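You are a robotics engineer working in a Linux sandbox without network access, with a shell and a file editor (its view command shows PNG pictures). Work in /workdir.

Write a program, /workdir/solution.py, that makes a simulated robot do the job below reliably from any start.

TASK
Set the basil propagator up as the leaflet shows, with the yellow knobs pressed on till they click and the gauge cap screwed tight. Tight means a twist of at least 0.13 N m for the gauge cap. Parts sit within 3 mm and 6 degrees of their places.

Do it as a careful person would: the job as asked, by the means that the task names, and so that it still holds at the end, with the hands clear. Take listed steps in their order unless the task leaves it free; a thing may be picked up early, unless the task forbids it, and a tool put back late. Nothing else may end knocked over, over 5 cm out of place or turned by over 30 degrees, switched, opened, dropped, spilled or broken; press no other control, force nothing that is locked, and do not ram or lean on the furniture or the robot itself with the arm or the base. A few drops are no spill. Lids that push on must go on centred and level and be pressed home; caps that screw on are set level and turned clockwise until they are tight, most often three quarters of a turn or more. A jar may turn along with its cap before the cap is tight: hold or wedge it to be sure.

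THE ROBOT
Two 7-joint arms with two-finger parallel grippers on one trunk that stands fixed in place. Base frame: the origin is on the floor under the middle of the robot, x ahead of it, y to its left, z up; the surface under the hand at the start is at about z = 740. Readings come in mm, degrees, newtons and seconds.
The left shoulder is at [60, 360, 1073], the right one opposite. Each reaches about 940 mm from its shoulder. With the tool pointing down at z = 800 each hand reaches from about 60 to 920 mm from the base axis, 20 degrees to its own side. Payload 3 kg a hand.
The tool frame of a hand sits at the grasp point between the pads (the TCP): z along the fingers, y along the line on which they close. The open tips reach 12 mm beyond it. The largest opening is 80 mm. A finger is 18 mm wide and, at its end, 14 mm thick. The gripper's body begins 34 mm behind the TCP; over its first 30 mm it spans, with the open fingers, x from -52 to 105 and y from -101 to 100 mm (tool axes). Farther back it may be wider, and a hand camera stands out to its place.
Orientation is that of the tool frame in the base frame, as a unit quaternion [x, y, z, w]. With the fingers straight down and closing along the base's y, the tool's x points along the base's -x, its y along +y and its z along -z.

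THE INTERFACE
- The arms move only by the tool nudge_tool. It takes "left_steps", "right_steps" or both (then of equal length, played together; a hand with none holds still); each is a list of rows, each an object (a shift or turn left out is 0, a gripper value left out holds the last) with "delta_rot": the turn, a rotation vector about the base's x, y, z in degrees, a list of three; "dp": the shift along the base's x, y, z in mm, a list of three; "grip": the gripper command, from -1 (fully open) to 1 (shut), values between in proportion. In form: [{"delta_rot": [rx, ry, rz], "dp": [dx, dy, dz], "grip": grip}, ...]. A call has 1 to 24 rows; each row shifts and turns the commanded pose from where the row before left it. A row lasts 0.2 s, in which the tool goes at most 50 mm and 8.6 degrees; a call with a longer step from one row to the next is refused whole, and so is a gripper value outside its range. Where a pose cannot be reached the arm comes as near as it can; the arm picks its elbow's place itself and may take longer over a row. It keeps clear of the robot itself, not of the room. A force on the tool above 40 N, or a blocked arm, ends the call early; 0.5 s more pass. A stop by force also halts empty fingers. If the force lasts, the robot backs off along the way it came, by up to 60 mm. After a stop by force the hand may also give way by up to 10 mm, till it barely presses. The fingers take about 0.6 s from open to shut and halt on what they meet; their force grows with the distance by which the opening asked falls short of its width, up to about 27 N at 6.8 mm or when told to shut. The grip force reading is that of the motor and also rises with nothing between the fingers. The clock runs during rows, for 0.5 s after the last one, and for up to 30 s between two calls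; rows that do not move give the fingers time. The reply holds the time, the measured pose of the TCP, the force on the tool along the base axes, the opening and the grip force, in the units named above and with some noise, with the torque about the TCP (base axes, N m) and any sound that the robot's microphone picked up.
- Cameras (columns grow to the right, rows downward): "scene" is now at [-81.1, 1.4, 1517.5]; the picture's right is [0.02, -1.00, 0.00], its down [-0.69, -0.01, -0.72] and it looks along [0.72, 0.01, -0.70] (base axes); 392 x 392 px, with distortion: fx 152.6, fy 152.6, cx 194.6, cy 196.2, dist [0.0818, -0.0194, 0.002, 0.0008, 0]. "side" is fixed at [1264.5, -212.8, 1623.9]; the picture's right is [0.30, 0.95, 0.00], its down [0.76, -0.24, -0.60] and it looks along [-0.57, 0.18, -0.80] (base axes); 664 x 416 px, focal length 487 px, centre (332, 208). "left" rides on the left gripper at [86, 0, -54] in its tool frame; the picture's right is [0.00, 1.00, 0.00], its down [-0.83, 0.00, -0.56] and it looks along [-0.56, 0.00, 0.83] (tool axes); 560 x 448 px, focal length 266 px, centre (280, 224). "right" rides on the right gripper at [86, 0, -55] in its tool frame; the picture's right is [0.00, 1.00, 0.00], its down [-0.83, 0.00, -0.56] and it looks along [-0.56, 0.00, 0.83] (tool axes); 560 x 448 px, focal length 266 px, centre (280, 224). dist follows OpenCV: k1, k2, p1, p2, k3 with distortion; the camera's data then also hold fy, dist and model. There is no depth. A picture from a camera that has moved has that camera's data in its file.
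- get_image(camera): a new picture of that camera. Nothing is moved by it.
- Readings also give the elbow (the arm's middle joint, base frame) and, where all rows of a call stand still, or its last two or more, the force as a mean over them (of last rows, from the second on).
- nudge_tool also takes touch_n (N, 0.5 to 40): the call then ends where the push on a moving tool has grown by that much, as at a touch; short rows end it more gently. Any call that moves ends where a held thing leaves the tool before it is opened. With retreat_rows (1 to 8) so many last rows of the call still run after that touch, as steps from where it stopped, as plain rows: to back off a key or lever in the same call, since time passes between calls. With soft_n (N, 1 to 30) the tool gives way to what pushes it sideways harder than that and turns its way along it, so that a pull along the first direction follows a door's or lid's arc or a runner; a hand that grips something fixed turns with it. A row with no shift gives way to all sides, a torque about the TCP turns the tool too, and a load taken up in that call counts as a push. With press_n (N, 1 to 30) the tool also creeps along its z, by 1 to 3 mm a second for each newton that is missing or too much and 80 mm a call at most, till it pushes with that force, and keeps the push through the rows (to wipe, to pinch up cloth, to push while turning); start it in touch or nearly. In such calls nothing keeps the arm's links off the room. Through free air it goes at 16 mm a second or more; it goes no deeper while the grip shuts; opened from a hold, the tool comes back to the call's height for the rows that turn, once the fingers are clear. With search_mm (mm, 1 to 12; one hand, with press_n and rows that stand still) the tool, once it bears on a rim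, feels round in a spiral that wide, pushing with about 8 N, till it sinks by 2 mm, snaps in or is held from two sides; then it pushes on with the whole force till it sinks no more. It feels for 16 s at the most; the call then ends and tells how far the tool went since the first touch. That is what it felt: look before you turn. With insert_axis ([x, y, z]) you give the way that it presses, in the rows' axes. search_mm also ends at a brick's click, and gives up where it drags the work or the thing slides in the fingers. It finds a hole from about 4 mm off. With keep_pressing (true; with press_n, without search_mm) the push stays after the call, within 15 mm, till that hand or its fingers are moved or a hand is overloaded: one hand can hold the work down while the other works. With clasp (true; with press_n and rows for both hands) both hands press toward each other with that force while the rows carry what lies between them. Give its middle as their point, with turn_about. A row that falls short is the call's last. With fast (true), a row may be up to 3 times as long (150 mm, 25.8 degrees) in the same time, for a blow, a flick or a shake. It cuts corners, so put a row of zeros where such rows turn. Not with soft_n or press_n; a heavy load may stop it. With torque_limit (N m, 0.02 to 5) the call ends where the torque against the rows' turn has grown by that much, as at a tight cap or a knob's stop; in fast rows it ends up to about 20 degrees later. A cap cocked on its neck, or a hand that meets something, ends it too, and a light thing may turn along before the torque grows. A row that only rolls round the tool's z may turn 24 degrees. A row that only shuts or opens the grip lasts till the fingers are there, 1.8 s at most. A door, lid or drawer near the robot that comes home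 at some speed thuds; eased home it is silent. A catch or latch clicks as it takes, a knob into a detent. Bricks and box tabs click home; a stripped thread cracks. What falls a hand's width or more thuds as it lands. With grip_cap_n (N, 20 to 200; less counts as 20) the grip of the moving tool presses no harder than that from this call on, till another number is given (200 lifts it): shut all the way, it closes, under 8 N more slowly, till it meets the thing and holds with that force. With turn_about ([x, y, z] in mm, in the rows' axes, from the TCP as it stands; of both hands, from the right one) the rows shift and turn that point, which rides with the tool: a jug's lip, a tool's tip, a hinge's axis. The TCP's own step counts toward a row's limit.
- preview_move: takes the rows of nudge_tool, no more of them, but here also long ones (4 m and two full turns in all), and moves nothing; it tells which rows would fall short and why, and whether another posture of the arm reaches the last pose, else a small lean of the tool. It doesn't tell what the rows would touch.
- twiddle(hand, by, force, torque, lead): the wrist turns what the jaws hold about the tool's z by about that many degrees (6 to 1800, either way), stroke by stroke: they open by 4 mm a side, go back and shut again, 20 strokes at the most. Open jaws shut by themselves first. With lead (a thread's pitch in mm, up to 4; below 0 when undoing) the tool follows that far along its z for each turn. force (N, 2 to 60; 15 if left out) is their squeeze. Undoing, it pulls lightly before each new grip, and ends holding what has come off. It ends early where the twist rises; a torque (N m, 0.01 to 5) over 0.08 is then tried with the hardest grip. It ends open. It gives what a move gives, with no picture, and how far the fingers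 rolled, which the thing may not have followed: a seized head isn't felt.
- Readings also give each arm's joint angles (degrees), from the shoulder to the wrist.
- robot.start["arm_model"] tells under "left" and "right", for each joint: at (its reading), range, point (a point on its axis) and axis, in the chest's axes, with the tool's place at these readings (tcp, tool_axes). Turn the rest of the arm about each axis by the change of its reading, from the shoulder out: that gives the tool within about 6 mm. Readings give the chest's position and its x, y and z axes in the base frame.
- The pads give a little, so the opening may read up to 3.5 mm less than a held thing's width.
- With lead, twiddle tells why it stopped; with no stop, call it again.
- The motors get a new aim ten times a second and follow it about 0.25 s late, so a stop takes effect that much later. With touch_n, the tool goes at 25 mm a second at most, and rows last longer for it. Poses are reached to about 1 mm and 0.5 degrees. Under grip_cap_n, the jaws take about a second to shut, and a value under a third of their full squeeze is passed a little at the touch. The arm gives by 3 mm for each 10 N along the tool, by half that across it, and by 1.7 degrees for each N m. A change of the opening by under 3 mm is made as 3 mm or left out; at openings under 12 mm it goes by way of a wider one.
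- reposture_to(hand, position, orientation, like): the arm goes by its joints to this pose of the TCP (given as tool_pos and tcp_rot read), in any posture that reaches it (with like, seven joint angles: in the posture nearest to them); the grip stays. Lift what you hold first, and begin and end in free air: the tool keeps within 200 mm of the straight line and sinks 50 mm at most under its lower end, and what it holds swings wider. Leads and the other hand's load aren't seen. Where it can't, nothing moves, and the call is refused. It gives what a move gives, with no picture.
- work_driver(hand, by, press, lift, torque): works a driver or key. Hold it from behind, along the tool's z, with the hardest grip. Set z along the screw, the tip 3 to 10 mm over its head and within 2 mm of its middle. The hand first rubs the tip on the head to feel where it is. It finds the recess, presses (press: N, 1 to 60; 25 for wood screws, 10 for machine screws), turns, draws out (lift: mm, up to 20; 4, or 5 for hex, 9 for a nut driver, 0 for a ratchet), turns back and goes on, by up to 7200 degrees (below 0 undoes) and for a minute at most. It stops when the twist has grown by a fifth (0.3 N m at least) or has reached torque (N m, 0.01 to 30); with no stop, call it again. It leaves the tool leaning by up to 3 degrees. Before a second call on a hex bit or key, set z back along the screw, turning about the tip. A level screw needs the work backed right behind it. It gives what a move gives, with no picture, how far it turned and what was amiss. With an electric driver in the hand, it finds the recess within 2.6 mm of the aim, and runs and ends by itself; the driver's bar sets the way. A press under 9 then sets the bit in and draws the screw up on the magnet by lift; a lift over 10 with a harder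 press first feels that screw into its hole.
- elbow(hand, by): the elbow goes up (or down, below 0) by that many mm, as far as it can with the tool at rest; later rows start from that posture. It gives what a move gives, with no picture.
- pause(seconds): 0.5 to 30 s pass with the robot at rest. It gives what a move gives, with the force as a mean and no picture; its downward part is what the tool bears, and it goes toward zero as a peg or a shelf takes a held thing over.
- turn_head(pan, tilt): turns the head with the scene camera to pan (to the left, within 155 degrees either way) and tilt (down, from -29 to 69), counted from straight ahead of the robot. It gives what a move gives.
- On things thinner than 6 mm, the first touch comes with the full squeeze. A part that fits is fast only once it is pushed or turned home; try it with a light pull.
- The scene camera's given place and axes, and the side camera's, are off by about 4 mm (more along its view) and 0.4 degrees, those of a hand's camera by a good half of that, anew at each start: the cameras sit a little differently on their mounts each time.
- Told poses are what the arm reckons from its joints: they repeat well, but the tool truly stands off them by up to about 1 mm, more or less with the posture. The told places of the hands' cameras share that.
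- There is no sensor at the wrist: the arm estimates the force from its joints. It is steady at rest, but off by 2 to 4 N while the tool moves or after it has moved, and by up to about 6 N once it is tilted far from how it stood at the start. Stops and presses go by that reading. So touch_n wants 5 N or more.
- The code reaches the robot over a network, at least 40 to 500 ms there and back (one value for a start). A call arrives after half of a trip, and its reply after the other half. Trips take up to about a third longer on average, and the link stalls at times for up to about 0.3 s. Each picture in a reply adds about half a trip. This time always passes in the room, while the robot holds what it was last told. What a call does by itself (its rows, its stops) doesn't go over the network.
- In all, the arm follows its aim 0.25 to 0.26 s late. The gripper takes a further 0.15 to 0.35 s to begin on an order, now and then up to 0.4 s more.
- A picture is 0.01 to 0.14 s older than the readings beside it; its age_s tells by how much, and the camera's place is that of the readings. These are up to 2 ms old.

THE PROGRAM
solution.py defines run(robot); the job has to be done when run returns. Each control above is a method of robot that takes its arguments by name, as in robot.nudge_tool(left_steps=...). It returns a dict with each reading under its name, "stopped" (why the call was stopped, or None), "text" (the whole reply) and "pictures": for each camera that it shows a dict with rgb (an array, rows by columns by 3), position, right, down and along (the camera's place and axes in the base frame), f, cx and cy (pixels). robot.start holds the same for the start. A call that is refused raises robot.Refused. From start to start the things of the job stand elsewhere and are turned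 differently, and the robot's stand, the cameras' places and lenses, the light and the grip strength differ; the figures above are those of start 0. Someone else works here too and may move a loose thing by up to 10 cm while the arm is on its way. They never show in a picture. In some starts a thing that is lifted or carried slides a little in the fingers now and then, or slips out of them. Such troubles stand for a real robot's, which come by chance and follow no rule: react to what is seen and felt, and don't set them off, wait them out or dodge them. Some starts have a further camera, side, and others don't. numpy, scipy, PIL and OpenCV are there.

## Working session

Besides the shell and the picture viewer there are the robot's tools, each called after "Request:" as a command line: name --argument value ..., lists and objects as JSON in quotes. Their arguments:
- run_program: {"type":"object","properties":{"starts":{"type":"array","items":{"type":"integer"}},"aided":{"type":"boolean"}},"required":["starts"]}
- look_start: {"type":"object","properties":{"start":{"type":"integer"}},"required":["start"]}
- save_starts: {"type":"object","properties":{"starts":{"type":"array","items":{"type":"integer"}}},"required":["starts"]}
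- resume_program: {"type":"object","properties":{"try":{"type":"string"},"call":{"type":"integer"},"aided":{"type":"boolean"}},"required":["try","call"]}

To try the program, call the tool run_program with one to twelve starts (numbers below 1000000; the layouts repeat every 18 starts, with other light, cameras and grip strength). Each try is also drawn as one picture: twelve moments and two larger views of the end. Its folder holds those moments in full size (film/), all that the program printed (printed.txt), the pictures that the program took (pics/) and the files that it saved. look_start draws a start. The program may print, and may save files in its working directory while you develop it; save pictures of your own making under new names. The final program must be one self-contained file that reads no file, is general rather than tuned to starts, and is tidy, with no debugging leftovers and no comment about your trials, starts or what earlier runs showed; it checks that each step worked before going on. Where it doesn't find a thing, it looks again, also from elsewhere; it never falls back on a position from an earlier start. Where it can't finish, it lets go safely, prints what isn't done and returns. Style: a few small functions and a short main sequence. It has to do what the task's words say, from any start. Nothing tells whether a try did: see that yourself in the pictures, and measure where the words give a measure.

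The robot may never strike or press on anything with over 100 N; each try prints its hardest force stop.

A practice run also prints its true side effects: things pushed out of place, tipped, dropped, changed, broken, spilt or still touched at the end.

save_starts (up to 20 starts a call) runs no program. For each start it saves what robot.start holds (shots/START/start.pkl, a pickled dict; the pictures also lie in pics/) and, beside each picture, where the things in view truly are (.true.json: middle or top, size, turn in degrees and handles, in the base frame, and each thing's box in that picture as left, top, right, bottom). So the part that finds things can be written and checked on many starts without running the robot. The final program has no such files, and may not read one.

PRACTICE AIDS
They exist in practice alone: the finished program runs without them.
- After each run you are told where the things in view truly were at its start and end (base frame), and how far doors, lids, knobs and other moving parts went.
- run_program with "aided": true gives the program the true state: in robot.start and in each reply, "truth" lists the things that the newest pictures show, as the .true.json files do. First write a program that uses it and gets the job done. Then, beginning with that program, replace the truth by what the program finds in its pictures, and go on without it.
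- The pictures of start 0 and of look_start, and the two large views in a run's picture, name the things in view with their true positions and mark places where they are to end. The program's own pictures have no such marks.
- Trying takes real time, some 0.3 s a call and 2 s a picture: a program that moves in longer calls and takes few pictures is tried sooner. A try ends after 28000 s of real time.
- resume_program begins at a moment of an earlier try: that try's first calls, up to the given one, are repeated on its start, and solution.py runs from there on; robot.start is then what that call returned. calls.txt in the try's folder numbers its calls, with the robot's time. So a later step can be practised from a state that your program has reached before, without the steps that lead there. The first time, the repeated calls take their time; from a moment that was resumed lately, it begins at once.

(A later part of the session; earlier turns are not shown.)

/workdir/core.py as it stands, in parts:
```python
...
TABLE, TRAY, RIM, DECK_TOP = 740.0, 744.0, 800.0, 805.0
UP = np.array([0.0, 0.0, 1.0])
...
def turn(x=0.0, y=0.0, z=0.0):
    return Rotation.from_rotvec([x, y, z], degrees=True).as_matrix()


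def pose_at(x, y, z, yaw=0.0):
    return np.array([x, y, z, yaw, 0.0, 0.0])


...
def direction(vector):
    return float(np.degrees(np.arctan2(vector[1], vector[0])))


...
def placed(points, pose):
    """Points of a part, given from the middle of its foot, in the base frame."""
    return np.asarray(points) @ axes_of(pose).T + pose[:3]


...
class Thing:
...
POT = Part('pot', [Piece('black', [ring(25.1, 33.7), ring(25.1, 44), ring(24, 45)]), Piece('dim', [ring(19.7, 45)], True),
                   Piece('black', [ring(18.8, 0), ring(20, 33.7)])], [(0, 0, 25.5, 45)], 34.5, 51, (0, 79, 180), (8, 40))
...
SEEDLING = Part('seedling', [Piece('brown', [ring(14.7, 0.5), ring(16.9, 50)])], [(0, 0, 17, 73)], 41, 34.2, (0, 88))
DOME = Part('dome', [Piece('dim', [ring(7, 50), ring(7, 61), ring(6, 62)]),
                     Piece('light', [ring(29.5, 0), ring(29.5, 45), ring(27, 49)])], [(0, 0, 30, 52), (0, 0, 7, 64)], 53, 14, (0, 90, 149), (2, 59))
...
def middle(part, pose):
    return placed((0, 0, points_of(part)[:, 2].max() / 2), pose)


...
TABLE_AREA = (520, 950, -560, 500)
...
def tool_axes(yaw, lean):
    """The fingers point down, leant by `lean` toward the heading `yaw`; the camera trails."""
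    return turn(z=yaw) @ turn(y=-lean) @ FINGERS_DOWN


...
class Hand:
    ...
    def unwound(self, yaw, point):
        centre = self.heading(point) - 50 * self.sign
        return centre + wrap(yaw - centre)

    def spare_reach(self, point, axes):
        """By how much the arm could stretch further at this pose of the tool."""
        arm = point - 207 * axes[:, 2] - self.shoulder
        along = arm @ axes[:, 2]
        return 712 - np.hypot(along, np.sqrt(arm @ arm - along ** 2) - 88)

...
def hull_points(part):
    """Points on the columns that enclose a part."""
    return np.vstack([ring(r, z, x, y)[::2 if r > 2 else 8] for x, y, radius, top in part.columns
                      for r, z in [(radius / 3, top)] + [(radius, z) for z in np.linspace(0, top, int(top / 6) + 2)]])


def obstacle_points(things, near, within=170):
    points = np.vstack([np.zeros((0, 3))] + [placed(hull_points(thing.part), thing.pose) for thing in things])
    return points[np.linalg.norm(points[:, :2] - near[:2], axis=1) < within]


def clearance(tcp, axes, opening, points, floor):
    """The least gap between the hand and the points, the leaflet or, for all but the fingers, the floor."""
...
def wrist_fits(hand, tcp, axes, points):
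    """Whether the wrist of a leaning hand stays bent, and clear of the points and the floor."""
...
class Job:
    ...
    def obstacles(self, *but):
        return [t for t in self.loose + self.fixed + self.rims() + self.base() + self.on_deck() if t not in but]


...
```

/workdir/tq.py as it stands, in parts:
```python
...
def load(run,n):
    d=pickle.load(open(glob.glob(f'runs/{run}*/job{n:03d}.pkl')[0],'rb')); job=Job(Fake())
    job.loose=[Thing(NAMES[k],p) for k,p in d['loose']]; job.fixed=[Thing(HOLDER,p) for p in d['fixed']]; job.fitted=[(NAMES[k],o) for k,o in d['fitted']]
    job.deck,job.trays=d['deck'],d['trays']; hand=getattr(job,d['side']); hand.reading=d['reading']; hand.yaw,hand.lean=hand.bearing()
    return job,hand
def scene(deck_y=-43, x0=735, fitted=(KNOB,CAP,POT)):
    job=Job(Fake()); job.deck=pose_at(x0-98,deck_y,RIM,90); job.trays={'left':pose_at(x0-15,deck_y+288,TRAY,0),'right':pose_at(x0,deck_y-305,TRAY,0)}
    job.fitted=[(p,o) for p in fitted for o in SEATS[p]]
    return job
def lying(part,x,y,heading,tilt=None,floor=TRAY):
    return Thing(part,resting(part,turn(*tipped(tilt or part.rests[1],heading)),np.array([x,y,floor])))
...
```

```bash
cd /workdir; cat src/e_job.py
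```

```text
# ---------------------------------------------------------------- keeping track of the parts

LOOKOUTS = {'left': [(480, 230, 1040), (660, 300, 980)], 'right': [(480, -250, 1040), (560, -380, 1000)]}
STOCK_AREA = {'left': (540, 960, 80, 480), 'right': (520, 940, -600, -100)}
ROUND_THE_DECK = [(-130, 130), (-160, 0), (40, 60), (-130, -130)]
STOCK = {'left': (KNOB, FLOAT, CAP), 'right': (POT, SEEDLING, DOME)}
SEATS = {KNOB: [(*s, 5) for s in STUDS], FLOAT: [(0, 0, -56)], CAP: [(0, 0, 22)], POT: [(*h, -28) for h in POT_HOLES],
         SEEDLING: [(*h, -23) for h in POT_HOLES], DOME: [(*h, 6) for h in POT_HOLES]}
ENTRY = {KNOB: 11, FLOAT: 85, CAP: 19, POT: 33, SEEDLING: 40, DOME: 43}     # height over the seat where it may first touch


class Job:
    """The hands, the loose things, the deck on its tank and the parts fitted to it."""

    def __init__(self, robot):
        self.left, self.right = Hand(robot, 'left'), Hand(robot, 'right')
        self.loose, self.fixed, self.fitted = [], [], []
        self.trays, self.deck = {}, None

    def seat(self, offset):
        return pose_at(*placed(offset, self.deck))

    def on_deck(self):
        return [Thing(part, self.seat(offset)) for part, offset in self.fitted]

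    def missing(self, part):
        return [offset for offset in SEATS[part] if (part, offset) not in self.fitted]

    def wanting(self, part):
        return len(self.missing(part)) - sum(thing.part is part for thing in self.loose)

    def floor(self, point):
        return DECK_TOP if all(np.abs((point[:3] - self.deck[:3]) @ axes_of(self.deck))[:2] < (115, 80)) else TRAY

    def base(self):
        return [] if self.deck is None else [Thing(TANK, self.deck - pose_at(0, 0, 60)), Thing(DECK, self.deck)]

    def rims(self):
        return [Thing(TRAY_RIM, pose) for pose in self.trays.values()]

    def obstacles(self, *but):
        return [t for t in self.loose + self.fixed + self.rims() + self.base() + self.on_deck() if t not in but]


def survey(hand):
    return [hand.look_from(point, 0, 10) for point in LOOKOUTS[hand.side]]


def take_stock(job, hand, views):
    """Find the parts on this hand's side that are still to be fitted."""
    parts, views = STOCK[hand.side], [view.without(job.on_deck()) for view in views]
    job.loose = [t for t in job.loose if t.part not in parts]
    found = [(match, Thing(part, pose)) for part in parts if job.missing(part)
             for pose, match in detect(views, part, TRAY, STOCK_AREA[hand.side], len(job.missing(part)))]
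    for match, thing in sorted(found, key=lambda f: -f[0]):
        if job.wanting(thing.part) and match > 0.35 and all(apart(t.pose, thing.pose) > 17 for t in job.loose):
            thing.pose = fit(views, thing.part, thing.pose, [3, 3, 2, 0, 0, 0], 3)[0]
            job.loose.append(thing)
    if hand.side not in job.trays:
        spots = [t.pose[:2] for t in job.loose if t.part in parts]
        require(spots, f'no parts are to be seen on the {hand.side}')
        job.trays[hand.side] = fit(views, TRAY_RIM, pose_at(*np.mean(spots, axis=0), TRAY), [20, 20, 0, 5, 0, 0], 20)[0]
    job.trays[hand.side] = fit(views, TRAY_RIM, job.trays[hand.side], [10, 10, 0, 3, 0, 0], 12)[0]


def around(point, reach):
    return point[0] - reach, point[0] + reach, point[1] - reach, point[1] + reach


def examine(job, hand, part, spot):
    """Look at a spot from several sides; a part that is there, whichever way up, is noted. Returns whether it is."""
    floor, views = job.floor(spot), []
    for yaw in hand.heading(spot) + hand.sign * np.array([20, 90, -50, -120]):
        axes = tool_axes(yaw, 10)
        point = hand.within_reach(np.r_[spot[:2], max(TRAVEL, floor + 130)] - 30 * turn(z=yaw)[:, 0], axes, 10)
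        if clearance(point, axes, hand.opening, np.zeros((0, 3)), floor) > 10:
            hand.travel(point, yaw, 10.0)
            views.append(hand.look().without(job.loose + job.on_deck() + job.base() * (floor == TRAY)))
    pose, match = locate(views, part, around(spot, 60), floor)
    if match > 0.5:
        job.loose.append(Thing(part, pose_at(*pose[:3]) if upright(pose) else pose))
    return match > 0.5


def search(job, hand, part):
    """Look all over the table for a part that has fallen or been moved; returns whether one was found."""
    for point in LOOKOUTS[hand.side] + [job.deck[:3] + (x, y * hand.sign, 230) for x, y in ROUND_THE_DECK]:
        view = hand.look_from(point, 0, 10).without(job.loose + job.on_deck())
        for floor, area, hidden in (TRAY, TABLE_AREA, job.base()), (DECK_TOP, around(job.deck, 115), []):
            pose, match = locate([view.without(hidden)], part, area, floor)
            if match > 0.55 and examine(job, hand, part, middle(part, pose)):
                return True
    return False


def recount(job, hand, misplaced):
    """Strike off the parts that are no longer where they were, then search for all that are wanting."""
    views = survey(hand)
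    for thing in [t for t in job.loose if t.part in STOCK[hand.side]]:
        pose, match = fit(views, thing.part, thing.pose, SHIFT, 3)
        if match < 0.35 or apart(pose, thing.pose) > 3:
            job.loose.remove(thing)
    job.loose += misplaced
    for part in STOCK[hand.side]:
        while job.wanting(part) > 0 and search(job, hand, part):
            pass


def circle_over(hand, pose, height, yaws):
    views = []
    for yaw in yaws:
        hand.travel(pose[:3] + height * UP, hand.sign * yaw, 0.0, height=max(TRAVEL, pose[2] + height))
        views.append(hand.look())
    return views


def calibrate(hand, deck, things=()):
    """Find how the hand's camera sits on its mount, from three sides of the deck; returns the deck's pose."""
    views = [view.without(things) for view in circle_over(hand, deck, 125, (60, -10, -80))]
    for reach in (10, 3):
        deck, _ = fit(views, DECK, deck, [8, 8, 0, 3, 0, 0], reach, mount_slack=np.array([3, 3, 3, 0.3, 0.3, 0.3]))
    if not all(shows(view, DECK, deck) for view in views):
        hand.mount[:] = 0
        raise Trouble('the deck is not where it was seen')
    return deck


def follow_deck(job, views):
    """Bring the deck's pose up to date, since the tank slides easily."""
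    pose, match = fit([view.without(job.on_deck()) for view in views], DECK, job.deck, FLAT, 10)
    require(match > 0.4, 'the propagator is not where it was seen')
    job.deck = pose


# ---------------------------------------------------------------- moving a part

def sight(hand, thing, yaw, lean):
    """Locate a part exactly, from two sides; ends right above it and returns the height of its top."""
    part, gone = thing.part, f'the {thing.part.name} is not where it was seen'
    side = min((yaw - 90, yaw + 90), key=lambda y: abs(y - hand.heading(thing.pose) + 50 * hand.sign))
    top = placed(hull_points(part), thing.pose)[:, 2].max()
    hand.travel(hand.within_reach(np.r_[middle(part, thing.pose)[:2], max(TRAVEL, top + 45)], FINGERS_DOWN, 10), side, 0.0)
    views = [hand.look()]
    pose, match = fit(views, part, thing.pose, SHIFT)
    require(match > 0.3, gone)
    hand.travel(np.r_[grasp_point(part, pose, tool_axes(yaw, lean))[:2], top + 45], yaw, lean)
    views.append(hand.look())
    thing.pose, _ = fit(views, part, pose, [3, 3, 3, 0, 0, 0])
    require(shows(views[1], part, thing.pose), gone)
    return top


def grip(hand, part, pose, width=0.0):
    """Close the fingers on a part; they must hold it and nothing else."""
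    hand.open_to(width)
    log('held', hand.opening, hand.read('grip_force'))
    require(2 < hand.opening < hold_on(part, pose)[1] + 0.8, f'the fingers did not close on the {part.name}')
    across = hand.axes[:, 1]
    hand.hold(part, pose + pose_at(*across * ((hand.tcp - middle(part, pose)) @ across)))


def pinch(hand, part, pose):
    """Close on a soft part by about a millimetre, beyond which the jaws press hard; try the hold with a small lift."""
    point = hand.tcp
    for dent, squeeze in product((0, 0.7, 1.4, 2.1), (0.9, 1.0, 0.8, 1.1)):
        grip(hand, part, pose, part.width - dent - squeeze)
        hand.run([{}] * 5)
        log('pinch', dent, squeeze, hand.opening)
        if 0.7 < part.width - dent - hand.opening < 1.8:
            hand.go(point + 10 * UP)
            hand.check_load()
            if hand.held.pose[2] > pose[2] + 5:
                return
        hand.load = None
        hand.open_to(part.width + 9)
        hand.go(point)
    raise Trouble(f'the {part.name} does not stay in the fingers')


def pick(job, hand, thing, plan):
    """Take a part, next to the tray's rim by its top alone; returns whether the grip is a full one."""
    part, yaw, lean, width = thing.part, plan.pick_yaw, plan.lean, hold_on(thing.part, thing.pose)[1]
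    job.loose.remove(thing)
    hand.open_to(width + 9)
    top, axes = sight(hand, thing, yaw, lean), tool_axes(yaw, lean)
    point, rim = grasp_point(part, thing.pose, axes), obstacle_points(job.rims(), thing.pose)
    cramped = thing.pose[2] > TRAY - 2 and min(clearance(point, axes, width + w, rim, 0) for w in (0, 9)) < 2
    tips = point[2] + 12 * axes[2, 2] - 9 * abs(axes[2, 0])
    hand.settle(np.r_[point[:2], top + 20])
    short = hand.lower(point + cramped * max(0, TRAY + 9 - tips) * UP, 8 if upright(thing.pose) else 5)
    require(short < 9, f'the fingers do not get round the {part.name}')
    if short > 2:
        hand.run([{'dp': [0, 0, 0.7]}])
    log('cramped', cramped, 'short', hand.tcp[2] - point[2])
    full, pose = hand.tcp[2] - point[2] < 3.5, np.r_[thing.pose[:3], yaw, thing.pose[4:]]
    if part is SEEDLING:
        pinch(hand, part, pose)
    else:
        grip(hand, part, pose, width - 6 if width > 35 else 0)
    return full


def carry(job, hand, point, yaw, lean):
    """Take the held part over everything on the way till the TCP is at a point."""
    width = 115 + 3 * max(abs(lean), abs(hand.lean))
    top = max(obstacle_points(job.obstacles(), spot, width)[:, 2].max(initial=TRAY) for spot in np.linspace(hand.tcp, point, 12))
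    hand.travel(point, yaw, lean, height=max(point[2], top + 25 + np.linalg.norm(hand.load[1])))


def let_go(hand):
    """Open the fingers a little and lift them clear."""
    hand.load = None
    hand.open_to(hand.opening + 11)
    hand.go(np.r_[hand.tcp[:2], max(TRAVEL, hand.tcp[2] + 30)], step=20)


def set_deck(hand, goal):
    """Carry the held deck to a pose, level it, lower it and let go."""
    goal = min(goal, goal + pose_at(0, 0, 0, 180), key=lambda pose: abs(hand.tool_for(pose)[1] - hand.heading(pose) + 20))
    point, yaw, lean = hand.tool_for(goal)
    hand.travel(point + 38 * UP, yaw, lean, height=max(880, hand.tcp[2] + 60))
    hand.check_load()
    point, yaw, lean = hand.tool_for(goal)
    hand.go(point + 25 * UP, yaw, lean)
    hand.settle(point + 19 * UP)
    log('deck short', hand.lower(point - 2 * UP) - 2)
    let_go(hand)


def put_down(job, hand, keep_free=None):
    """Set the held part down where its tray has most room, and see how it comes to rest.

    `keep_free` is the (TCP, axes, opening) of a grasp that it must not block."""
    part, tray, things, options = hand.held.part, job.trays[hand.side], job.obstacles(), []
    if part is DECK:
        return set_deck(hand, pose_at(*placed((-58, 0, 0), tray), tray[3] + 90))
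    for spot in placed(list(product((-112, -60, 0, 55, 110), (-80, -27, 27, 80), [0])), tray):
        near = obstacle_points([t for t in things if t.part is not TRAY_RIM], spot)
        room = np.linalg.norm(near[:, :2] - spot[:2], axis=1).min(initial=130)
        if room > 38 and (keep_free is None or clearance(*keep_free, hull_points(part) + spot, 0) > 15):
            bonus = room / 20 - apart(spot, hand.shoulder) / 80
            options += [(merit + bonus, *way, spot) for merit, *way in puttings(hand, spot, things)]
    options.sort(key=lambda option: -option[0])
    best = next((option for option in options[:30] if hand.reaches(*option[1:4])), None)
    require(best, f'there is no room to put the {part.name} down')
    merit, point, yaw, lean, spot = best
    log('PUT', round(merit, 1), point, yaw, lean, spot)
    carry(job, hand, point + 25 * UP, yaw, lean)
    log('held at', hand.held.pose, tilt_of(hand.held.pose), 'short', hand.lower(point - 0.5 * UP))
    let_go(hand)
    return examine(job, hand, part, spot) or search(job, hand, part)


def shove(job, hand, thing):
    """Push a part that the fingers cannot get round to where they can, and see how it comes to rest."""
    tray, centre = job.trays[hand.side], middle(thing.part, thing.pose)
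    job.loose.remove(thing)
    options = [option for heading in range(0, 360, 30) for option in shoves(hand, thing, turn(z=tray[3] + heading)[:, 0], job.obstacles())]
    options.sort(key=lambda option: apart(centre + option[2], tray) / 40 - option[0])
    best = next((option for option in options[:30] if hand.reaches(option[1], *option[3:])), None)
    require(best and job.floor(centre) == TRAY, f'the {thing.part.name} cannot be reached')
    merit, start, shift, yaw, lean = best
    log('SHOVE', round(merit, 1), start, shift, yaw, lean)
    hand.open_to(0)
    hand.travel(start + 70 * UP, yaw, lean)
    require(hand.lower(start, 8) < 5, f'the fingers do not get behind the {thing.part.name}')
    hand.move(hand.tcp + shift, step=5, touch_n=9)
    hand.go(hand.tcp - 4 * shift / np.linalg.norm(shift))
    hand.go(np.r_[hand.tcp[:2], TRAVEL])
    hand.open_to(60)
    return examine(job, hand, thing.part, centre + shift) or search(job, hand, thing.part)


def free_hand(job, hand):
    with suppress(Trouble):
        if hand.load:
            put_down(job, hand)
    let_go(hand)


def attempt(step, job, hand, *args):
    """Try a step; where it fails, put down what the hand holds, lift the hand clear and return None."""
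    try:
        return step(job, hand, *args)
    except Trouble as trouble:
        print(f'Trouble: {trouble}.')
        log('TROUBLE', trouble, hand.reading['clock'])
        free_hand(job, hand)
        return None


def plan_pick(job, hand, thing, target, ignored=()):
    things = job.obstacles(thing, *ignored)
    if upright(thing.pose):
        return plan_transfer(hand, thing.part, thing.pose, target, things)
    return plan_rescue(hand, thing.part, thing.pose, things)


def in_the_way(job, hand, thing, seat, plan):
    """The loose parts that keep the hand from taking a part well, and the grasp (TCP, axes, opening) that they block."""
    others = [t for t in job.loose if t is not thing and not (t.part is thing.part and upright(t.pose) and upright(thing.pose))]
    free = plan_pick(job, hand, thing, seat, others) if plan.gap < 4 or plan.lean > 18 and upright(thing.pose) else plan
    axes = tool_axes(free.pick_yaw, free.lean)
    grasp = grasp_point(thing.part, thing.pose, axes), axes, hold_on(thing.part, thing.pose)[1] + 9
    return [t for t in others if free.merit > plan.merit + 2 and clearance(*grasp, obstacle_points([t], grasp[0]), 0) < 7], grasp


def fetch(job, hand, part, seat):
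    """Take the handiest loose part of a kind; returns the heading with which to fit it.

    Parts in the way are put aside; one that has fallen or gives a shallow grip is put down and taken anew."""
    for _ in range(8):
        plans = {t: plan_pick(job, hand, t, seat) for t in job.loose if t.part is part}
        require(plans, f'no {part.name} is to be found')
        wanted = max(plans, key=lambda t: (job.floor(t.pose), plans[t]))
        others, grasp = in_the_way(job, hand, wanted, seat, plans[wanted])
        plans = {t: plan_pick(job, hand, t, t.pose) for t in others} or {wanted: plans[wanted]}
        thing = max(plans, key=plans.get)
        plan = plans[thing]
        log('FETCH', thing.part.name, np.array([plan.lean, plan.pick_yaw, plan.place_yaw, plan.gap]), thing.pose, dump(job, hand))
        if plan.gap < -3:
            shove(job, hand, thing)
        elif pick(job, hand, thing, plan) and thing is wanted and upright(thing.pose):
            return plan.place_yaw
        else:
            put_down(job, hand, None if thing is wanted else grasp)
    raise Trouble(f'the {part.name} gives no good grip')


# ---------------------------------------------------------------- fitting a part to the deck

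def line_up(job, hand, offset):
    """Look at the held part and its seat from two heights; returns where its foot is to go."""
    part, views = hand.held.part, []
    for height in (50, 15):
        hand.go(job.seat(offset)[:3] + (ENTRY[part] + height) * UP - hand.axes @ hand.load[1], step=20)
        views.append(hand.check_load().without([hand.held]))
    follow_deck(job, views)
    seat = job.seat(offset)
    if part is KNOB:
        seat, _ = fit(views, STUD, seat, [1, 1, 0, 0, 0, 0], 4)
    elif part in (SEEDLING, DOME):
        pot, _ = fit(views, POT_RIM, job.seat((*offset[:2], -28)), [1, 1, 1, 0, 0, 0], 4)
        seat[:2] = (seat[:2] + pot[:2]) / 2
    return seat[:3]


def insert(job, hand, offset):
    """Lower the held part to its seat; where it stands up on an edge, try again a little to the side."""
    part = hand.held.part
    for aside in (0, 0, 1.5, -1.5, 3, -3):
        goal = line_up(job, hand, offset) - hand.axes @ hand.load[1] + aside * turn(z=hand.yaw)[:, 0]
        hand.settle(goal + (ENTRY[part] + 3) * UP)
        short = hand.lower(goal - 2 * UP * (part in (KNOB, CAP)))
        log('short', hand.tcp - goal)
        if short < (7 if part in (KNOB, CAP) else 4):
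            return
    raise Trouble(f'the {part.name} does not go into its place')


def bring(job, hand, part, offset):
    yaw = fetch(job, hand, part, job.seat(offset))
    above = job.seat(offset)[:3] + (ENTRY[part] + 50) * UP
    carry(job, hand, above - tool_axes(yaw, hand.lean) @ hand.load[1], yaw, hand.lean)
    insert(job, hand, offset)
    if part is KNOB:
        for force in (15, 22, 30):
            if not hand.heard('snap', 'click'):
                hand.press(force, [{}] * 8)
        hand.press(4, [{}] * 6)
    let_go(hand)


def at_deck(step, job, hand, *args):
    """Do a step at the propagator; where it fails, look for the propagator from farther off and do it again."""
    try:
        return step(job, hand, *args)
    except Trouble as trouble:
        print(f'Trouble: {trouble}.')
        log('TROUBLE', trouble, hand.reading['clock'])
    let_go(hand)
    x, y, _, yaw = job.deck[:4]
    pose = detect([hand.look_from((x - 130, y, 1060))], DECK, RIM, around(job.deck, 130))[0][0]
    job.deck = pose_at(*pose[:3], yaw + wrap(pose[3] - yaw, 180))
    return step(job, hand, *args)


def view_seat(job, hand, part, offset):
    hand.travel(np.r_[job.seat(offset)[:2], TRAVEL], hand.yaw, np.clip(hand.lean, -18, 28))
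    view = hand.look()
    follow_deck(job, [view.without([Thing(part, job.seat(offset))])])
    return view


def seated(job, hand, part, offset):
    """The pose of the part that stands at or next to a seat, if there is one."""
    view = at_deck(view_seat, job, hand, part, offset)
    seat = job.seat(offset)
    if part is SEEDLING:
        leaves = view.project(placed(np.vstack([ring(r, z) for r in (5, 10) for z in (62, 67)]), seat))
        return seat if np.mean(sample(view.shade('green') / view.level, leaves) > 0.2) > 0.3 else None
    pose, match = fit([view], {POT: POT_RIM, FLOAT: FLOAT_HEAD}.get(part, part), seat, SHIFT, 8)
    return pose if match > (0.7 if part is POT else 0.45) else None


def press_home(job, hand, offset):
    """Push on the top of a knob that has not clicked yet."""
    for _ in range(3):
        if not hand.heard('snap', 'click'):
            log('push on top')
            hand.open_to(0)
            follow_deck(job, [hand.look()])
            top = job.seat(offset)[:3] + 15 * UP - hand.axes @ [9 * np.sign(hand.lean), 0, 12]
            hand.settle(top + 12 * UP)
            hand.move(top - 16 * UP, step=2, touch_n=36)
            let_go(hand)
    require(hand.heard('snap', 'click'), 'a knob does not click')


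def grip_cap(job, hand, depth):
    """Put the open, upright hand round the cap that stands on the neck."""
    hand.open_to(CAP.width + 12)
    hand.go(np.r_[job.deck[:2], hand.tcp[2]], hand.heading(job.deck) + 30, 0.0)
    follow_deck(job, [hand.look().without([Thing(CAP, job.seat(SEATS[CAP][0]))])])
    hand.settle(grasp_point(CAP, job.seat(SEATS[CAP][0]), FINGERS_DOWN) - depth * UP)


def screw_tight(job, hand, offset):
    """Run the cap down its thread, then tighten it while pressing on it, so that the tank cannot turn along."""
    grip_cap(job, hand, 0)
    hand.note(hand.robot.twiddle(hand=hand.side, by=1080, force=15, torque=0.08, lead=3))
    log(hand.reading['text'].split('tilt')[-1][15:].replace('\n', '|'))
    stops = []
    while stops[-2:] != [True, True]:
        require(len(stops) < 12, 'the gauge cap does not get tight')
        grip_cap(job, hand, 6)
        hand.open_to(0)
        hand.press(14, [{}] * 5, keep_pressing=True)
        stops.append('torque' in (hand.press(14, [{'delta_rot': [0, 0, -1.5]}] * 24, torque_limit=0.35) or ''))
        log('twist', stops[-1], hand.bearing()[0] - hand.yaw)
    let_go(hand)
    pose, match = fit([hand.look()], CAP, job.seat(offset) - pose_at(0, 0, 4), [0.5, 0.5, 4, 0, 0, 0])
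    require(match > 0.45 and pose[2] < job.seat(offset)[2] - 2, 'the gauge cap has not gone down its thread')


def install(job, hand, part, offset):
    """Bring a part to its seat, till it is seen to stand there, and fasten it."""
    log('INSTALL', part.name, offset)
    hand.sounds = ''
    for _ in range(5):
        attempt(bring, job, hand, part, offset)
        pose = seated(job, hand, part, offset)
        if pose is not None and apart(pose, job.seat(offset)) < (2.6 if part in (POT, DOME) else 5):
            break
        log('NOT SEATED', pose)
        recount(job, hand, [] if pose is None else [Thing(part, pose)])
    else:
        raise Trouble(f'the {part.name} could not be brought to its place')
    if part in (KNOB, CAP):
        at_deck(press_home if part is KNOB else screw_tight, job, hand, offset)
    job.fitted.append((part, offset))
```

```bash
cd /workdir; cat src/f_steps.py src/z_dev.py; cat x/e11.py; cat tq.py
```

```text
# ---------------------------------------------------------------- the steps

def slide_tank(job, hand, tank, goal):
    """Take the tank by a long wall and slide it over the table to a pose."""
    options = []
    for side, end, flip in product((90, -90), (90, -90), (90, -90)):
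        normal, middle = tank[3] + side, hand.heading(tank)
        swing, yaw = wrap(goal[3] + end - normal), middle + 45 + wrap(normal + flip - middle - 45)
        wall = tank[:3] + turn(z=normal) @ TANK_WALL
        twist = max(abs(y - middle - 20) for y in (yaw, yaw + swing))
        stretch = max(0, 15 - hand.spare_reach(wall + 60 * UP, tool_axes(yaw, 0)))
        options.append((twist + abs(swing) + 20 * stretch, normal, swing, yaw))
    _, normal, swing, yaw = min(options)
    wall = tank[:3] + turn(z=normal) @ TANK_WALL
    hand.open_to(36)
    hand.travel(wall + 60 * UP, yaw, 0.0)
    pose, match = fit([hand.look()], TANK, tank, FLAT, 10)
    require(match > 0.3 and apart(pose, tank) < 10, 'the tank is not where it was seen')
    require(not hand.move(wall, step=15, touch_n=10), 'the fingers do not get round the wall of the tank')
    hand.open_to(0)
    require(1 < hand.opening < 6, 'the fingers did not close on the wall of the tank')
    shares = np.linspace(0, 1, int(max(abs(swing) / 3, apart(tank, goal) / 8)) + 3)[1:]
    hand.run(hand.rows([(tank[:3] + s * (goal - tank)[:3] + turn(z=normal + s * swing) @ TANK_WALL + 0.5 * UP,
                         tool_axes(yaw + s * swing, 0)) for s in shares]))
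    hand.yaw = hand.bearing()[0]
    hand.open_to(20)
    let_go(hand)


def place_tank(job, hand):
    """Bring the tank between the trays, where both arms reach all over it; returns its pose."""
    tray = job.trays['left']
    for _ in range(5):
        views = survey(hand)
        take_stock(job, hand, views)
        tank, match = detect([views[0], hand.look_from((540, -80, 1020), 0, 5)], TANK, TABLE, (520, 940, -240, 160))[0]
        near = min([tray[0] - 82] + [t.pose[0] + 28 for t in job.loose if t.part is POT])
        goal = pose_at(max(near, tray[0] - 135), tray[1] - 288, TABLE, 90)
        if match > 0.4 and apart(tank, goal) < 12 and abs(wrap(tank[3] - goal[3], 180)) < 6:
            hand.retire()
            return tank
        if match > 0.4:
            attempt(slide_tank, job, hand, tank, goal)
    raise Trouble('the tank could not be brought to its place')


def find_deck(views):
    """The deck's pose; it may lie on its tray, on the tank or aslant on either."""
    area = (540, 900, -160, 440)
    best = fit(views, DECK, detect(views[:1], DECK, TRAY, area)[0][0], FREE)
    if best[1] < 0.55:
        starts = [pose + [0, 0, 0, 0, *tips] for z in (755, 780, 805) for pose in candidates(views[:1], DECK, z, area, 2)
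                  for tips in product((-15, 0, 15), repeat=2)]
        rough = sorted((fit(views, DECK, pose, [20, 20, 20, 10, 10, 10], 20) for pose in starts), key=lambda f: -f[1])
        best = max((fit(views, DECK, pose, [9, 9, 9, 5, 5, 5], 12) for pose, _ in rough[:6]), key=lambda f: f[1])
    require(best[1] > 0.3, 'the deck is not to be found')
    return best[0]


def take_deck(job, hand, deck):
    """Grip the deck by its neck, with the tool in line with the neck."""
    yaw = lean = 0.0
    if tilt_of(deck) > 3:
        away = np.degrees(np.arctan2(deck[4], -deck[5]))
        yaw = wrap(away + 40, 180) - 40
        lean = tilt_of(deck) * np.cos(np.radians(yaw - away))
    neck = -tool_axes(yaw, lean)[:, 2]
    hand.open_to(50)
    hand.travel(deck[:3] + 90 * neck, yaw, lean, height=max(TRAVEL, deck[2] + 130))
    deck, match = fit([hand.look()], DECK, deck, FREE, 10)
    require(match > 0.5, 'the deck is not where it was seen')
    point = placed((0, 0, DECK.grasp + 12), deck)
    hand.settle(point + 25 * neck)
    hand.lower(point, 10)
    grip(hand, DECK, deck)
    hand.check_load()


def fit_deck(job, hand, deck):
    """Set the deck on the studs of the tank; one that does not lie flat is first put back on its tray."""
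    if tilt_of(deck) > 2 or deck[2] > TRAY + 9:
        take_deck(job, hand, deck)
        return put_down(job, hand)
    if not hand.mount.any():
        deck = calibrate(hand, pose_at(*deck[:2], TRAY, deck[3]))
    hand.retire()
    tank = place_tank(job, job.right)
    tank, match = fit(circle_over(hand, tank, 190, (30, -70)), TANK, tank, [6, 6, 0, 3, 0, 0], 10)
    require(match > 0.3, 'the tank is not where it was seen')
    take_deck(job, hand, deck)
    seat = pose_at(*tank[:2], RIM, tank[3])
    set_deck(hand, seat)
    deck, match = fit([hand.look()], DECK, seat, FREE)
    require(match > 0.5 and abs(deck[2] - RIM) < 2.5 and tilt_of(deck) < 1 and apart(deck, seat) < 5, 'the deck is not down on its studs')
    job.deck = pose_at(*deck[:2], RIM, deck[3])


def mount_deck(job):
    hand = job.left
    for _ in range(7):
        views = survey(hand)
        deck = find_deck(views)
        if not job.trays:
            yaw = wrap(deck[3] + 90, 180)
            job.trays['left'] = pose_at(*(deck[:3] + turn(z=yaw) @ (58, 0, 0))[:2], TRAY, yaw)
            take_stock(job, hand, views)
            job.fixed = [Thing(HOLDER, t.pose) for t in job.loose if t.part is FLOAT]
        attempt(fit_deck, job, hand, deck)
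        if job.deck is not None:
            return
    raise Trouble('the deck could not be set on the tank')


def fit_parts(job, hand):
    """Fit this hand's parts, kind after kind, the farthest seat first."""
    job.deck = at_deck(lambda *_: calibrate(hand, job.deck, job.on_deck()), job, hand)
    take_stock(job, hand, survey(hand))
    for part in STOCK[hand.side]:
        for offset in sorted(SEATS[part], key=lambda o: -apart(job.seat(o), hand.shoulder)):
            install(job, hand, part, offset)
    hand.retire()


def give_up(job, trouble):
    """Let go safely and tell what is left to do."""
    for hand in (job.left, job.right):
        with suppress(Trouble):
            free_hand(job, hand)
            hand.retire()
    left = ['the deck'] * (job.deck is None) + [f'{len(job.missing(part))} x {part.name}' for part in SEATS if job.missing(part)]
    print(f'Stopped: {trouble}. Not fitted: {", ".join(left)}.')


def run(robot):
    job = Job(robot)
    try:
        mount_deck(job)
        fit_parts(job, job.left)
        fit_parts(job, job.right)
        print('The propagator is set up.')
    except (Trouble, robot.Refused) as trouble:
        give_up(job, trouble)
# ---------------------------------------------------------------- dev only
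import pickle as _pk, time as _time
np.set_printoptions(precision=1, suppress=True, linewidth=200)
_LOG = open('log.txt', 'w', buffering=1)
_N = [0, 0]
_T0, CAP_MIN = _time.time(), 60
def log(*a):
    print(*a, file=_LOG)
_D = [0]
def dump(job, hand):
    _D[0] += 1
    _pk.dump(dict(loose=[(t.part.name, t.pose) for t in job.loose], fixed=[t.pose for t in job.fixed], fitted=[(p.name, o) for p, o in job.fitted], deck=job.deck,
                  trays=job.trays, side=hand.side, reading={k: v for k, v in hand.reading.items() if k.startswith(('left_', 'right_'))}), open(f'job{_D[0]:03d}.pkl', 'wb'))
    return f'job{_D[0]:03d}'
_look = Hand.look
def _look2(self):
    v = _look(self)
    _N[0] += 1
    v.n = _N[0]
    v.drawn = []
    pic = {k: x for k, x in v.picture.items()}
    ok, pic['rgb'] = cv2.imencode('.png', pic['rgb'])
    _pk.dump(dict(pic=pic, tcp=self.tcp, axes=self.axes, opening=self.opening, mount=self.mount.copy(), side=self.side), open(f'v{v.n:03d}.pkl', 'wb'))
    log(f'  look {v.n} {self.side} tcp {self.tcp} yaw {self.yaw:.0f} lean {self.lean:.0f} w {self.opening}')
    return v
Hand.look = _look2
_fit, _detect = fit, detect
_quiet = [False]
_FITS = open('fits.pkl', 'wb')
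def fit(views, part, pose, slack, *a, **k):
    r = _fit(views, part, pose, slack, *a, **k)
    if not _quiet[0]:
        log(f'  fit {part.name} v{[v.n for v in views]} -> {r[0]} d {r[0]-pose} m {r[1]:.2f}', views[0].mount.round(2).tolist() if 'mount_slack' in k else '')
        _pk.dump(([v.n for v in views], part.name, pose, r[0], r[1], views[0].mount.copy()), _FITS); _FITS.flush()
    return r
def detect(views, part, *a, **k):
    _quiet[0] = True
    r = _detect(views, part, *a, **k)
    _quiet[0] = False
    log(f'  detect {part.name} v{[v.n for v in views]}', [(p[:4].round().tolist(), round(m, 2)) for p, m in r[:6]])
    return r
_locate = locate
def locate(views, part, *a, **k):
    _quiet[0] = True
    r = _locate(views, part, *a, **k)
    _quiet[0] = False
    log(f'  locate {part.name} v{[v.n for v in views]} floor {a[1]}', r[0], round(r[1], 2), '' if r[0] is None else f'tilt {tilt_of(r[0]):.0f} low {lowest(part, r[0]):.1f}')
    if r[0] is not None:
        _pk.dump(([v.n for v in views], part.name, r[0], r[0], r[1], views[0].mount.copy()), _FITS); _FITS.flush()
    return r
class _Robot:
    def __init__(s, r):
        s._r = r; s.start = r.start; s.Refused = r.Refused; s.n = 0
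    def __getattr__(s, name):
        f = getattr(s._r, name)
        def g(*a, **k):
            s.n += 1
            if _time.time() - _T0 > CAP_MIN * 60:
                raise TimeoutError('practice time is up')
            rep = f(*a, **k)
            if name == 'get_image':
                if 'truth' in rep:
                    _pk.dump(rep['truth'], open(f't{_N[0]+1:03d}.pkl', 'wb'))
                return rep
            if name == 'preview_move': return rep
            if name == 'pause' and k.get('seconds') == 0.6: return rep
            h = k.get('hand') or ('left' if 'left_steps' in k else 'right')
            rows = k.get(h + '_steps', [])
            o = {x: y for x, y in k.items() if not x.endswith('_steps') and x != 'hand'}
            extra = [l for l in rep['text'].split('\n') if not any(l.startswith(x) for x in ('left', 'right', 'clock', 'chest', 'head', 'stops so far'))]
            log(f"#{s.n} {rep.get('clock')} {name[:5]} {h[0]} n{len(rows)} {o or ''} {rep.get(h+'_tool_pos')} F {rep.get(h+'_force')} Tz {rep.get(h+'_torque')[2]} w {rep.get(h+'_gripper_width')}" + (f" J {[round(x) for x in rep[h+'_joint angles']]}" if abs(rep[h+'_joint angles'][4]) > 110 or rep[h+'_joint angles'][5] < 0 else ''), '|'.join(extra)[:400])
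            return rep
        return g
_run = run
def run(robot):
    try:
        _run(_Robot(robot))
    except Exception:
        import traceback
        log(traceback.format_exc()); print('CRASH', traceback.format_exc().splitlines()[-1][:200])
        for c in ('scene', 'left', 'right'): robot.get_image(camera=c)

# practice harness: drops parts on purpose to exercise the recovery
DROP = {'knob': 0.6, 'float': 0.8, 'gauge cap': 0.8, 'pot': 0.2, 'seedling': 0.55, 'dome': 0.5}
CAP_MIN = 45
_rng = np.random.default_rng()
_armed = [False]
_carry, _install, _fetch = carry, install, fetch
_ready = [False]
def fetch(*a):
    r = _fetch(*a); _ready[0] = True
    return r
def carry(job, hand, point, yaw, lean):
    ready, _ready[0] = _ready[0], False
    if ready and _armed[0]:
        _armed[0] = False
        part = hand.held.part
        up = _rng.uniform(60, 100) if part is not FLOAT else 60
        hand.go(hand.tcp + up * UP)
        share = _rng.choice([0, 0, 0.15, 0.3])
        hand.go(np.r_[(hand.tcp + share * (point - hand.tcp))[:2], hand.tcp[2]], hand.yaw, float(np.clip(hand.lean + _rng.choice([-25, -12, 12]), -28, 18)))
        log('DROP', part.name, hand.held.pose)
        hand.load = None
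        hand.open_to(hand.opening + 14)
        hand.run([{}] * 5)
        raise Trouble('dropped on purpose')
    return _carry(job, hand, point, yaw, lean)
def install(job, hand, part, offset):
    _armed[0] = _rng.random() < DROP[part.name]
    try:
        _install(job, hand, part, offset)
    except Trouble as t:
        log('GAVE UP', part.name, t); print('GAVE UP', part.name, t)
        free_hand(job, hand)
        job.fitted.append((part, offset))
        job.loose = [x for x in job.loose if x.part is not part or job.missing(part)]

_fit_parts = fit_parts
def fit_parts(job, hand):
    if hand is job.left:
        return hand.retire()
    _fit_parts(job, hand)
import pickle, glob, core, time, sys
from core import *
np.set_printoptions(precision=1,suppress=True,linewidth=170)
core.log=lambda *a: None
core.dump=lambda *a: None
class Fake:
    def __init__(s): s.start=pickle.load(open(sorted(glob.glob('shots/*/start.pkl'))[0],'rb'))
    def preview_move(s,**k): return {'text':'every row is in reach'}
NAMES={p.name:p for p in (KNOB,FLOAT,CAP,POT,SEEDLING,DOME)}
def load(run,n):
    d=pickle.load(open(glob.glob(f'runs/{run}*/job{n:03d}.pkl')[0],'rb')); job=Job(Fake())
    job.loose=[Thing(NAMES[k],p) for k,p in d['loose']]; job.fixed=[Thing(HOLDER,p) for p in d['fixed']]; job.fitted=[(NAMES[k],o) for k,o in d['fitted']]
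    job.deck,job.trays=d['deck'],d['trays']; hand=getattr(job,d['side']); hand.reading=d['reading']; hand.yaw,hand.lean=hand.bearing()
    return job,hand
def scene(deck_y=-43, x0=735, fitted=(KNOB,CAP,POT)):
    job=Job(Fake()); job.deck=pose_at(x0-98,deck_y,RIM,90); job.trays={'left':pose_at(x0-15,deck_y+288,TRAY,0),'right':pose_at(x0,deck_y-305,TRAY,0)}
    job.fitted=[(p,o) for p in fitted for o in SEATS[p]]
    return job
def lying(part,x,y,heading,tilt=None,floor=TRAY):
    return Thing(part,resting(part,turn(*tipped(tilt or part.rests[1],heading)),np.array([x,y,floor])))
def best_shove(job,hand,thing):
    tray, centre = job.trays[hand.side], middle(thing.part, thing.pose)
    options = [option for heading in range(0, 360, 30) for option in shoves(hand, thing, turn(z=tray[3] + heading)[:, 0], job.obstacles(thing))]
    options.sort(key=lambda option: apart(centre + option[2], tray) / 40 - option[0])
    return options[0] if options else None
if __name__=='__main__':
    for part,x,y,h,tilt,floor in [(DOME,779,-301,180,147,TRAY),(DOME,640,-246,180,147,TRAY),(DOME,860,-249,-90,90,TRAY),(DOME,640,-243,0,90,TRAY),(SEEDLING,600,-229,180,None,TRAY),(SEEDLING,640,-229,0,None,TRAY),
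            (SEEDLING,877,-350,90,None,TRAY),(SEEDLING,860,-350,0,None,TRAY),(SEEDLING,860,-350,180,None,TRAY),(SEEDLING,592,-300,90,None,TRAY),(SEEDLING,650,-190,0,None,TABLE),(POT,740,-144,90,None,TABLE),(SEEDLING,700,-380,0,None,TRAY)]:
        job=scene(); hand=job.right; t=lying(part,x,y,h,tilt,floor); job.loose=[t]
        if part is SEEDLING: job.loose+=[Thing(DOME,pose_at(*placed((dx,-83,0),job.trays['right']))) for dx in (-117,-39,39,117)]
        t0=time.time(); plan=plan_pick(job,hand,t,job.deck); oth,_=in_the_way(job,hand,t,job.deck,plan)
        s=best_shove(job,hand,t) if plan.gap<-3 and not oth else ''
        print(part.name,x,y,h,np.array([plan.merit,plan.gap,plan.lean,plan.pick_yaw]),len(oth),s and (round(s[0],1),s[1],s[2],round(s[3]),s[4]),f'{time.time()-t0:.0f}s')
```

```bash
cd /workdir; cat > tq2.py <<'E'
from tq import *
from collections import Counter
def why(job,hand,thing):
    things=job.obstacles(thing); tray=job.trays[hand.side]
    for heading in range(0,360,30):
        way=turn(z=tray[3]+heading)[:,0]; c=Counter()
        centre, across = middle(thing.part, thing.pose), np.cross(UP, way)
        body, points = placed(hull_points(thing.part), thing.pose), obstacle_points(things, centre, 400)
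        ahead = (points - centre)[np.abs((points - centre) @ across) < 0.6 * ((body - centre) @ across).max()] @ way
        shift = way * min(100, ahead[ahead > 0].min(initial=200) - ((body - centre) @ way).max() - 15)
        if shift @ way < 30 or centre[0] + shift[0] < TABLE_AREA[0] + 50:
            print(heading,'short',shift@way); continue
        for yaw, lean in product(hand.unwound(direction(way) + np.arange(0, 360, 30), centre), (-20, 0, 15, 30)):
            axes = tool_axes(yaw, lean)
            tips = centre + way * (((body - centre) @ way).min() - 17)
            start = np.r_[tips[:2], max(TRAY + 10.5, centre[2] - 8) + 9 * abs(axes[2, 0])] - 12 * axes[:, 2]
            stops = [start + share * (shift + 7 * way) for share in (0, 0.5, 1)]
            if not all(hand.spare_reach(tcp, axes) > 0 for tcp in stops): c['reach']+=1; continue
            if not all(wrist_fits(hand, tcp, axes, points) for tcp in stops): c['wrist']+=1; continue
            gap = min(clearance(tcp, axes, 0, points[points[:, 2] > TRAY + 9], TRAY + 8) for tcp in stops)
            if gap<=2: c['gap']+=1; continue
            if clearance(start, axes, 0, body, 0) <= 1: c['body']+=1; continue
            c['ok']+=1
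        print(heading,round(shift@way),dict(c))
for part,x,y,h,tilt,floor in [(DOME,860,-249,-90,90,TRAY),(SEEDLING,877,-350,90,None,TRAY),(SEEDLING,860,-350,0,None,TRAY),(POT,740,-144,90,None,TABLE)]:
    job=scene(); hand=job.right; t=lying(part,x,y,h,tilt,floor); job.loose=[t]
    if part is SEEDLING: job.loose+=[Thing(DOME,pose_at(*placed((dx,-83,0),job.trays['right']))) for dx in (-117,-39,39,117)]
    print(part.name,x,y,h); why(job,hand,t)
E
python3 tq2.py; cat st.py | head -30; ls runs | tail -15
```

```text
dome 860 -249 -90
0 short -10.0
30 short -27.937822173508927
60 short -27.303847577293375
90 short -9.000000000000014
120 short -25.30384757729337
150 short -12.866025403784441
180 100 {'gap': 3, 'reach': 44, 'body': 1}
210 100 {'reach': 46, 'body': 1, 'gap': 1}
240 100 {'reach': 42, 'body': 3, 'gap': 3}
270 100 {'reach': 35, 'gap': 4, 'body': 8, 'ok': 1}
300 short -17.69615242270663
330 short -22.937822173508945
seedling 877 -350 90
0 short -14.0
30 short -49.119354444673846
60 short -64.70415057421285
90 74 {'reach': 35, 'gap': 13}
120 86 {'reach': 41, 'gap': 7}
150 100 {'reach': 44, 'gap': 4}
180 100 {'gap': 4, 'reach': 44}
210 59 {'reach': 46, 'gap': 2}
240 short 7.767265752633288
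270 short 19.208734444983634
300 short -43.797700150536315
330 short -36.62635993395429
seedling 860 -350 0
0 short -28.56405114085908
30 short -33.733007403913135
60 short -13.691151214398369
90 100 {'reach': 33, 'gap': 15}
120 100 {'reach': 37, 'gap': 11}
150 100 {'reach': 45, 'gap': 3}
180 100 {'reach': 45, 'gap': 3}
210 41 {'reach': 45, 'gap': 3}
240 short 2.189894663251049
270 short 18.999999999999993
300 short -32.743710097656006
330 short -35.733007403913135
pot 740 -144 90
0 100 {'reach': 16, 'gap': 27, 'wrist': 5}
30 100 {'reach': 15, 'gap': 25, 'wrist': 8}
60 100 {'reach': 13, 'gap': 31, 'wrist': 4}
90 100 {'gap': 39, 'reach': 7, 'body': 1, 'wrist': 1}
120 short -36.153541012187965
150 short -31.447131452246147
180 short -19.500000000000004
210 short -32.44713145224614
240 short -37.88559181975683
270 short 22.04775899032566
300 short 17.40605942623167
330 47 {'gap': 43, 'reach': 4, 'wrist': 1}
import sys,glob,re
# per run: slides, troubles, force stops
for f in sorted(sum((glob.glob(f'runs/{a}*/log.txt') for a in sys.argv[1:]),[])):
    print('==',f.split('/')[1]); cur='deck'; n=0
    for l in open(f):
        if l.startswith('INSTALL'): cur=l.split()[1]; n+=1
        if l.startswith('in hand'):
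            v=[float(x) for x in re.findall(r'-?\d+\.?\d*(?:e-?\d+)?',l)]
            if max(map(abs,v[:3]))>2.6 or v[-1]<0.45: print('  ',n,cur,re.sub(' +',' ',l.strip()))
        if re.match(r'TROUBLE|NOT SEATED \[|push on top|Traceback',l): print('  ',n,cur,l.strip()[:150])
        if l.startswith('#') and re.search('passed its limit|blocked',l): print('  ',n,cur,l.strip()[:330])
027_start234
027_start235
028_start231
029_start236
029_start237
029_start238
029_start239
029_start240
029_start241
029_start242
029_start243
029_start244
029_start245
029_start246
029_start247
```

```bash
cd /workdir; python3 - <<'E'
import json,glob
import numpy as np
for d in sorted(glob.glob('shots/*'), key=lambda s:int(s.split('/')[1]))[:18]:
    f=glob.glob(d+'/pics/*scene*.true.json') or glob.glob(d+'/*scene*.true.json')
    t=json.load(open(f[0]))
    if d.endswith('/0'): print(str(t)[:600])
    items=t if isinstance(t,list) else t.get('things',t)
    out=[]
    for it in items:
        n=it.get('name')
        p=it.get('middle') or it.get('top')
        if any(k in n for k in ('tray','leaf','table','tank')): out.append((n,[round(x) for x in p],it.get('turn')))
    print(d,out)
E
```

```text
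{'time_s': 0.0, 'things': [{'name': 'propagator tank', 'centre': [698.0, -28.0, 778.0], 'size': [230.0, 160.0, 76.0], 'yaw': -175.0, 'tilt': 0, 'foot_top_z': [740.0, 816.0], 'box': [189, 182, 215, 211]}, {'name': 'planting deck', 'centre': [670.0, 291.0, 758.0], 'size': [230.0, 160.0, 28.0], 'yaw': -90.0, 'tilt': 0, 'foot_top_z': [744.0, 772.0], 'box': [136, 192, 173, 210]}, {'name': 'level float', 'centre': [850.0, 341.0, 796.0], 'size': [20.0, 20.0, 98.0], 'yaw': -90.0, 'tilt': 0, 'foot_top_z': [747.0, 845.0]}, {'name': 'seedling pot', 'centre': [633.0, -224.0, 766.0], 'size': [51.0, 51.0, 4Traceback (most recent call last):
  File "<stdin>", line 12, in <module>
TypeError: 'NoneType' object is not iterable
```

```bash
cd /workdir; python3 - <<'E'
import json,glob
import numpy as np
for d in sorted(glob.glob('shots/*'), key=lambda s:int(s.split('/')[1]))[:18]:
    fs=glob.glob(d+'/pics/*.true.json')
    seen={}
    for f in fs:
        for it in json.load(open(f))['things']:
            p=it.get('centre') or it.get('top')
            if p: seen[(it['name'],tuple(round(x) for x in p))]=it
    out=[(k[0][-8:],k[1][:2],seen[k].get('yaw')) for k in seen if any(s in k[0] for s in ('tray','leaf'))]
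    sd=sorted(k[1][:2] for k in seen if 'basil' in k[0] or k[0].endswith('seedling'))
    print(d,out,sd)
print({k[0] for k in seen})
E
```

```text
shots/0 [] [(635, -306), (713, -305), (791, -303), (869, -301)]
shots/1 [] [(630, -364), (708, -364), (786, -363), (864, -363)]
shots/2 [] [(619, -343), (697, -346), (775, -350), (853, -354)]
shots/3 [] [(601, -303), (679, -299), (757, -295), (835, -291)]
shots/4 [] [(588, -306), (666, -305), (744, -304), (822, -302)]
shots/5 [] [(618, -355), (695, -349), (773, -343), (851, -337)]
shots/6 [] [(615, -393), (693, -397), (771, -402), (849, -406)]
shots/7 [] [(614, -283), (692, -290), (770, -296), (847, -303)]
shots/8 [] [(610, -357), (688, -359), (766, -361), (844, -363)]
shots/9 [] [(620, -391), (698, -396), (776, -401), (853, -405)]
shots/10 [] [(583, -299), (661, -299), (739, -299), (817, -299)]
shots/11 [] [(632, -347), (710, -339), (787, -331), (865, -323)]
shots/12 [] [(617, -340), (695, -343), (773, -345), (851, -348)]
shots/13 [] [(609, -335), (686, -344), (764, -354), (841, -363)]
shots/14 [] [(599, -344), (677, -346), (755, -348), (833, -350)]
shots/15 [] [(592, -355), (670, -356), (748, -357), (826, -358)]
shots/16 [] [(607, -354), (685, -356), (763, -357), (841, -359)]
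shots/17 [] [(614, -349), (692, -351), (770, -354), (847, -356)]
{'level float', 'clear dome', 'locking knob', 'planting deck', 'propagator tank', 'basil seedling', 'seedling pot'}
```

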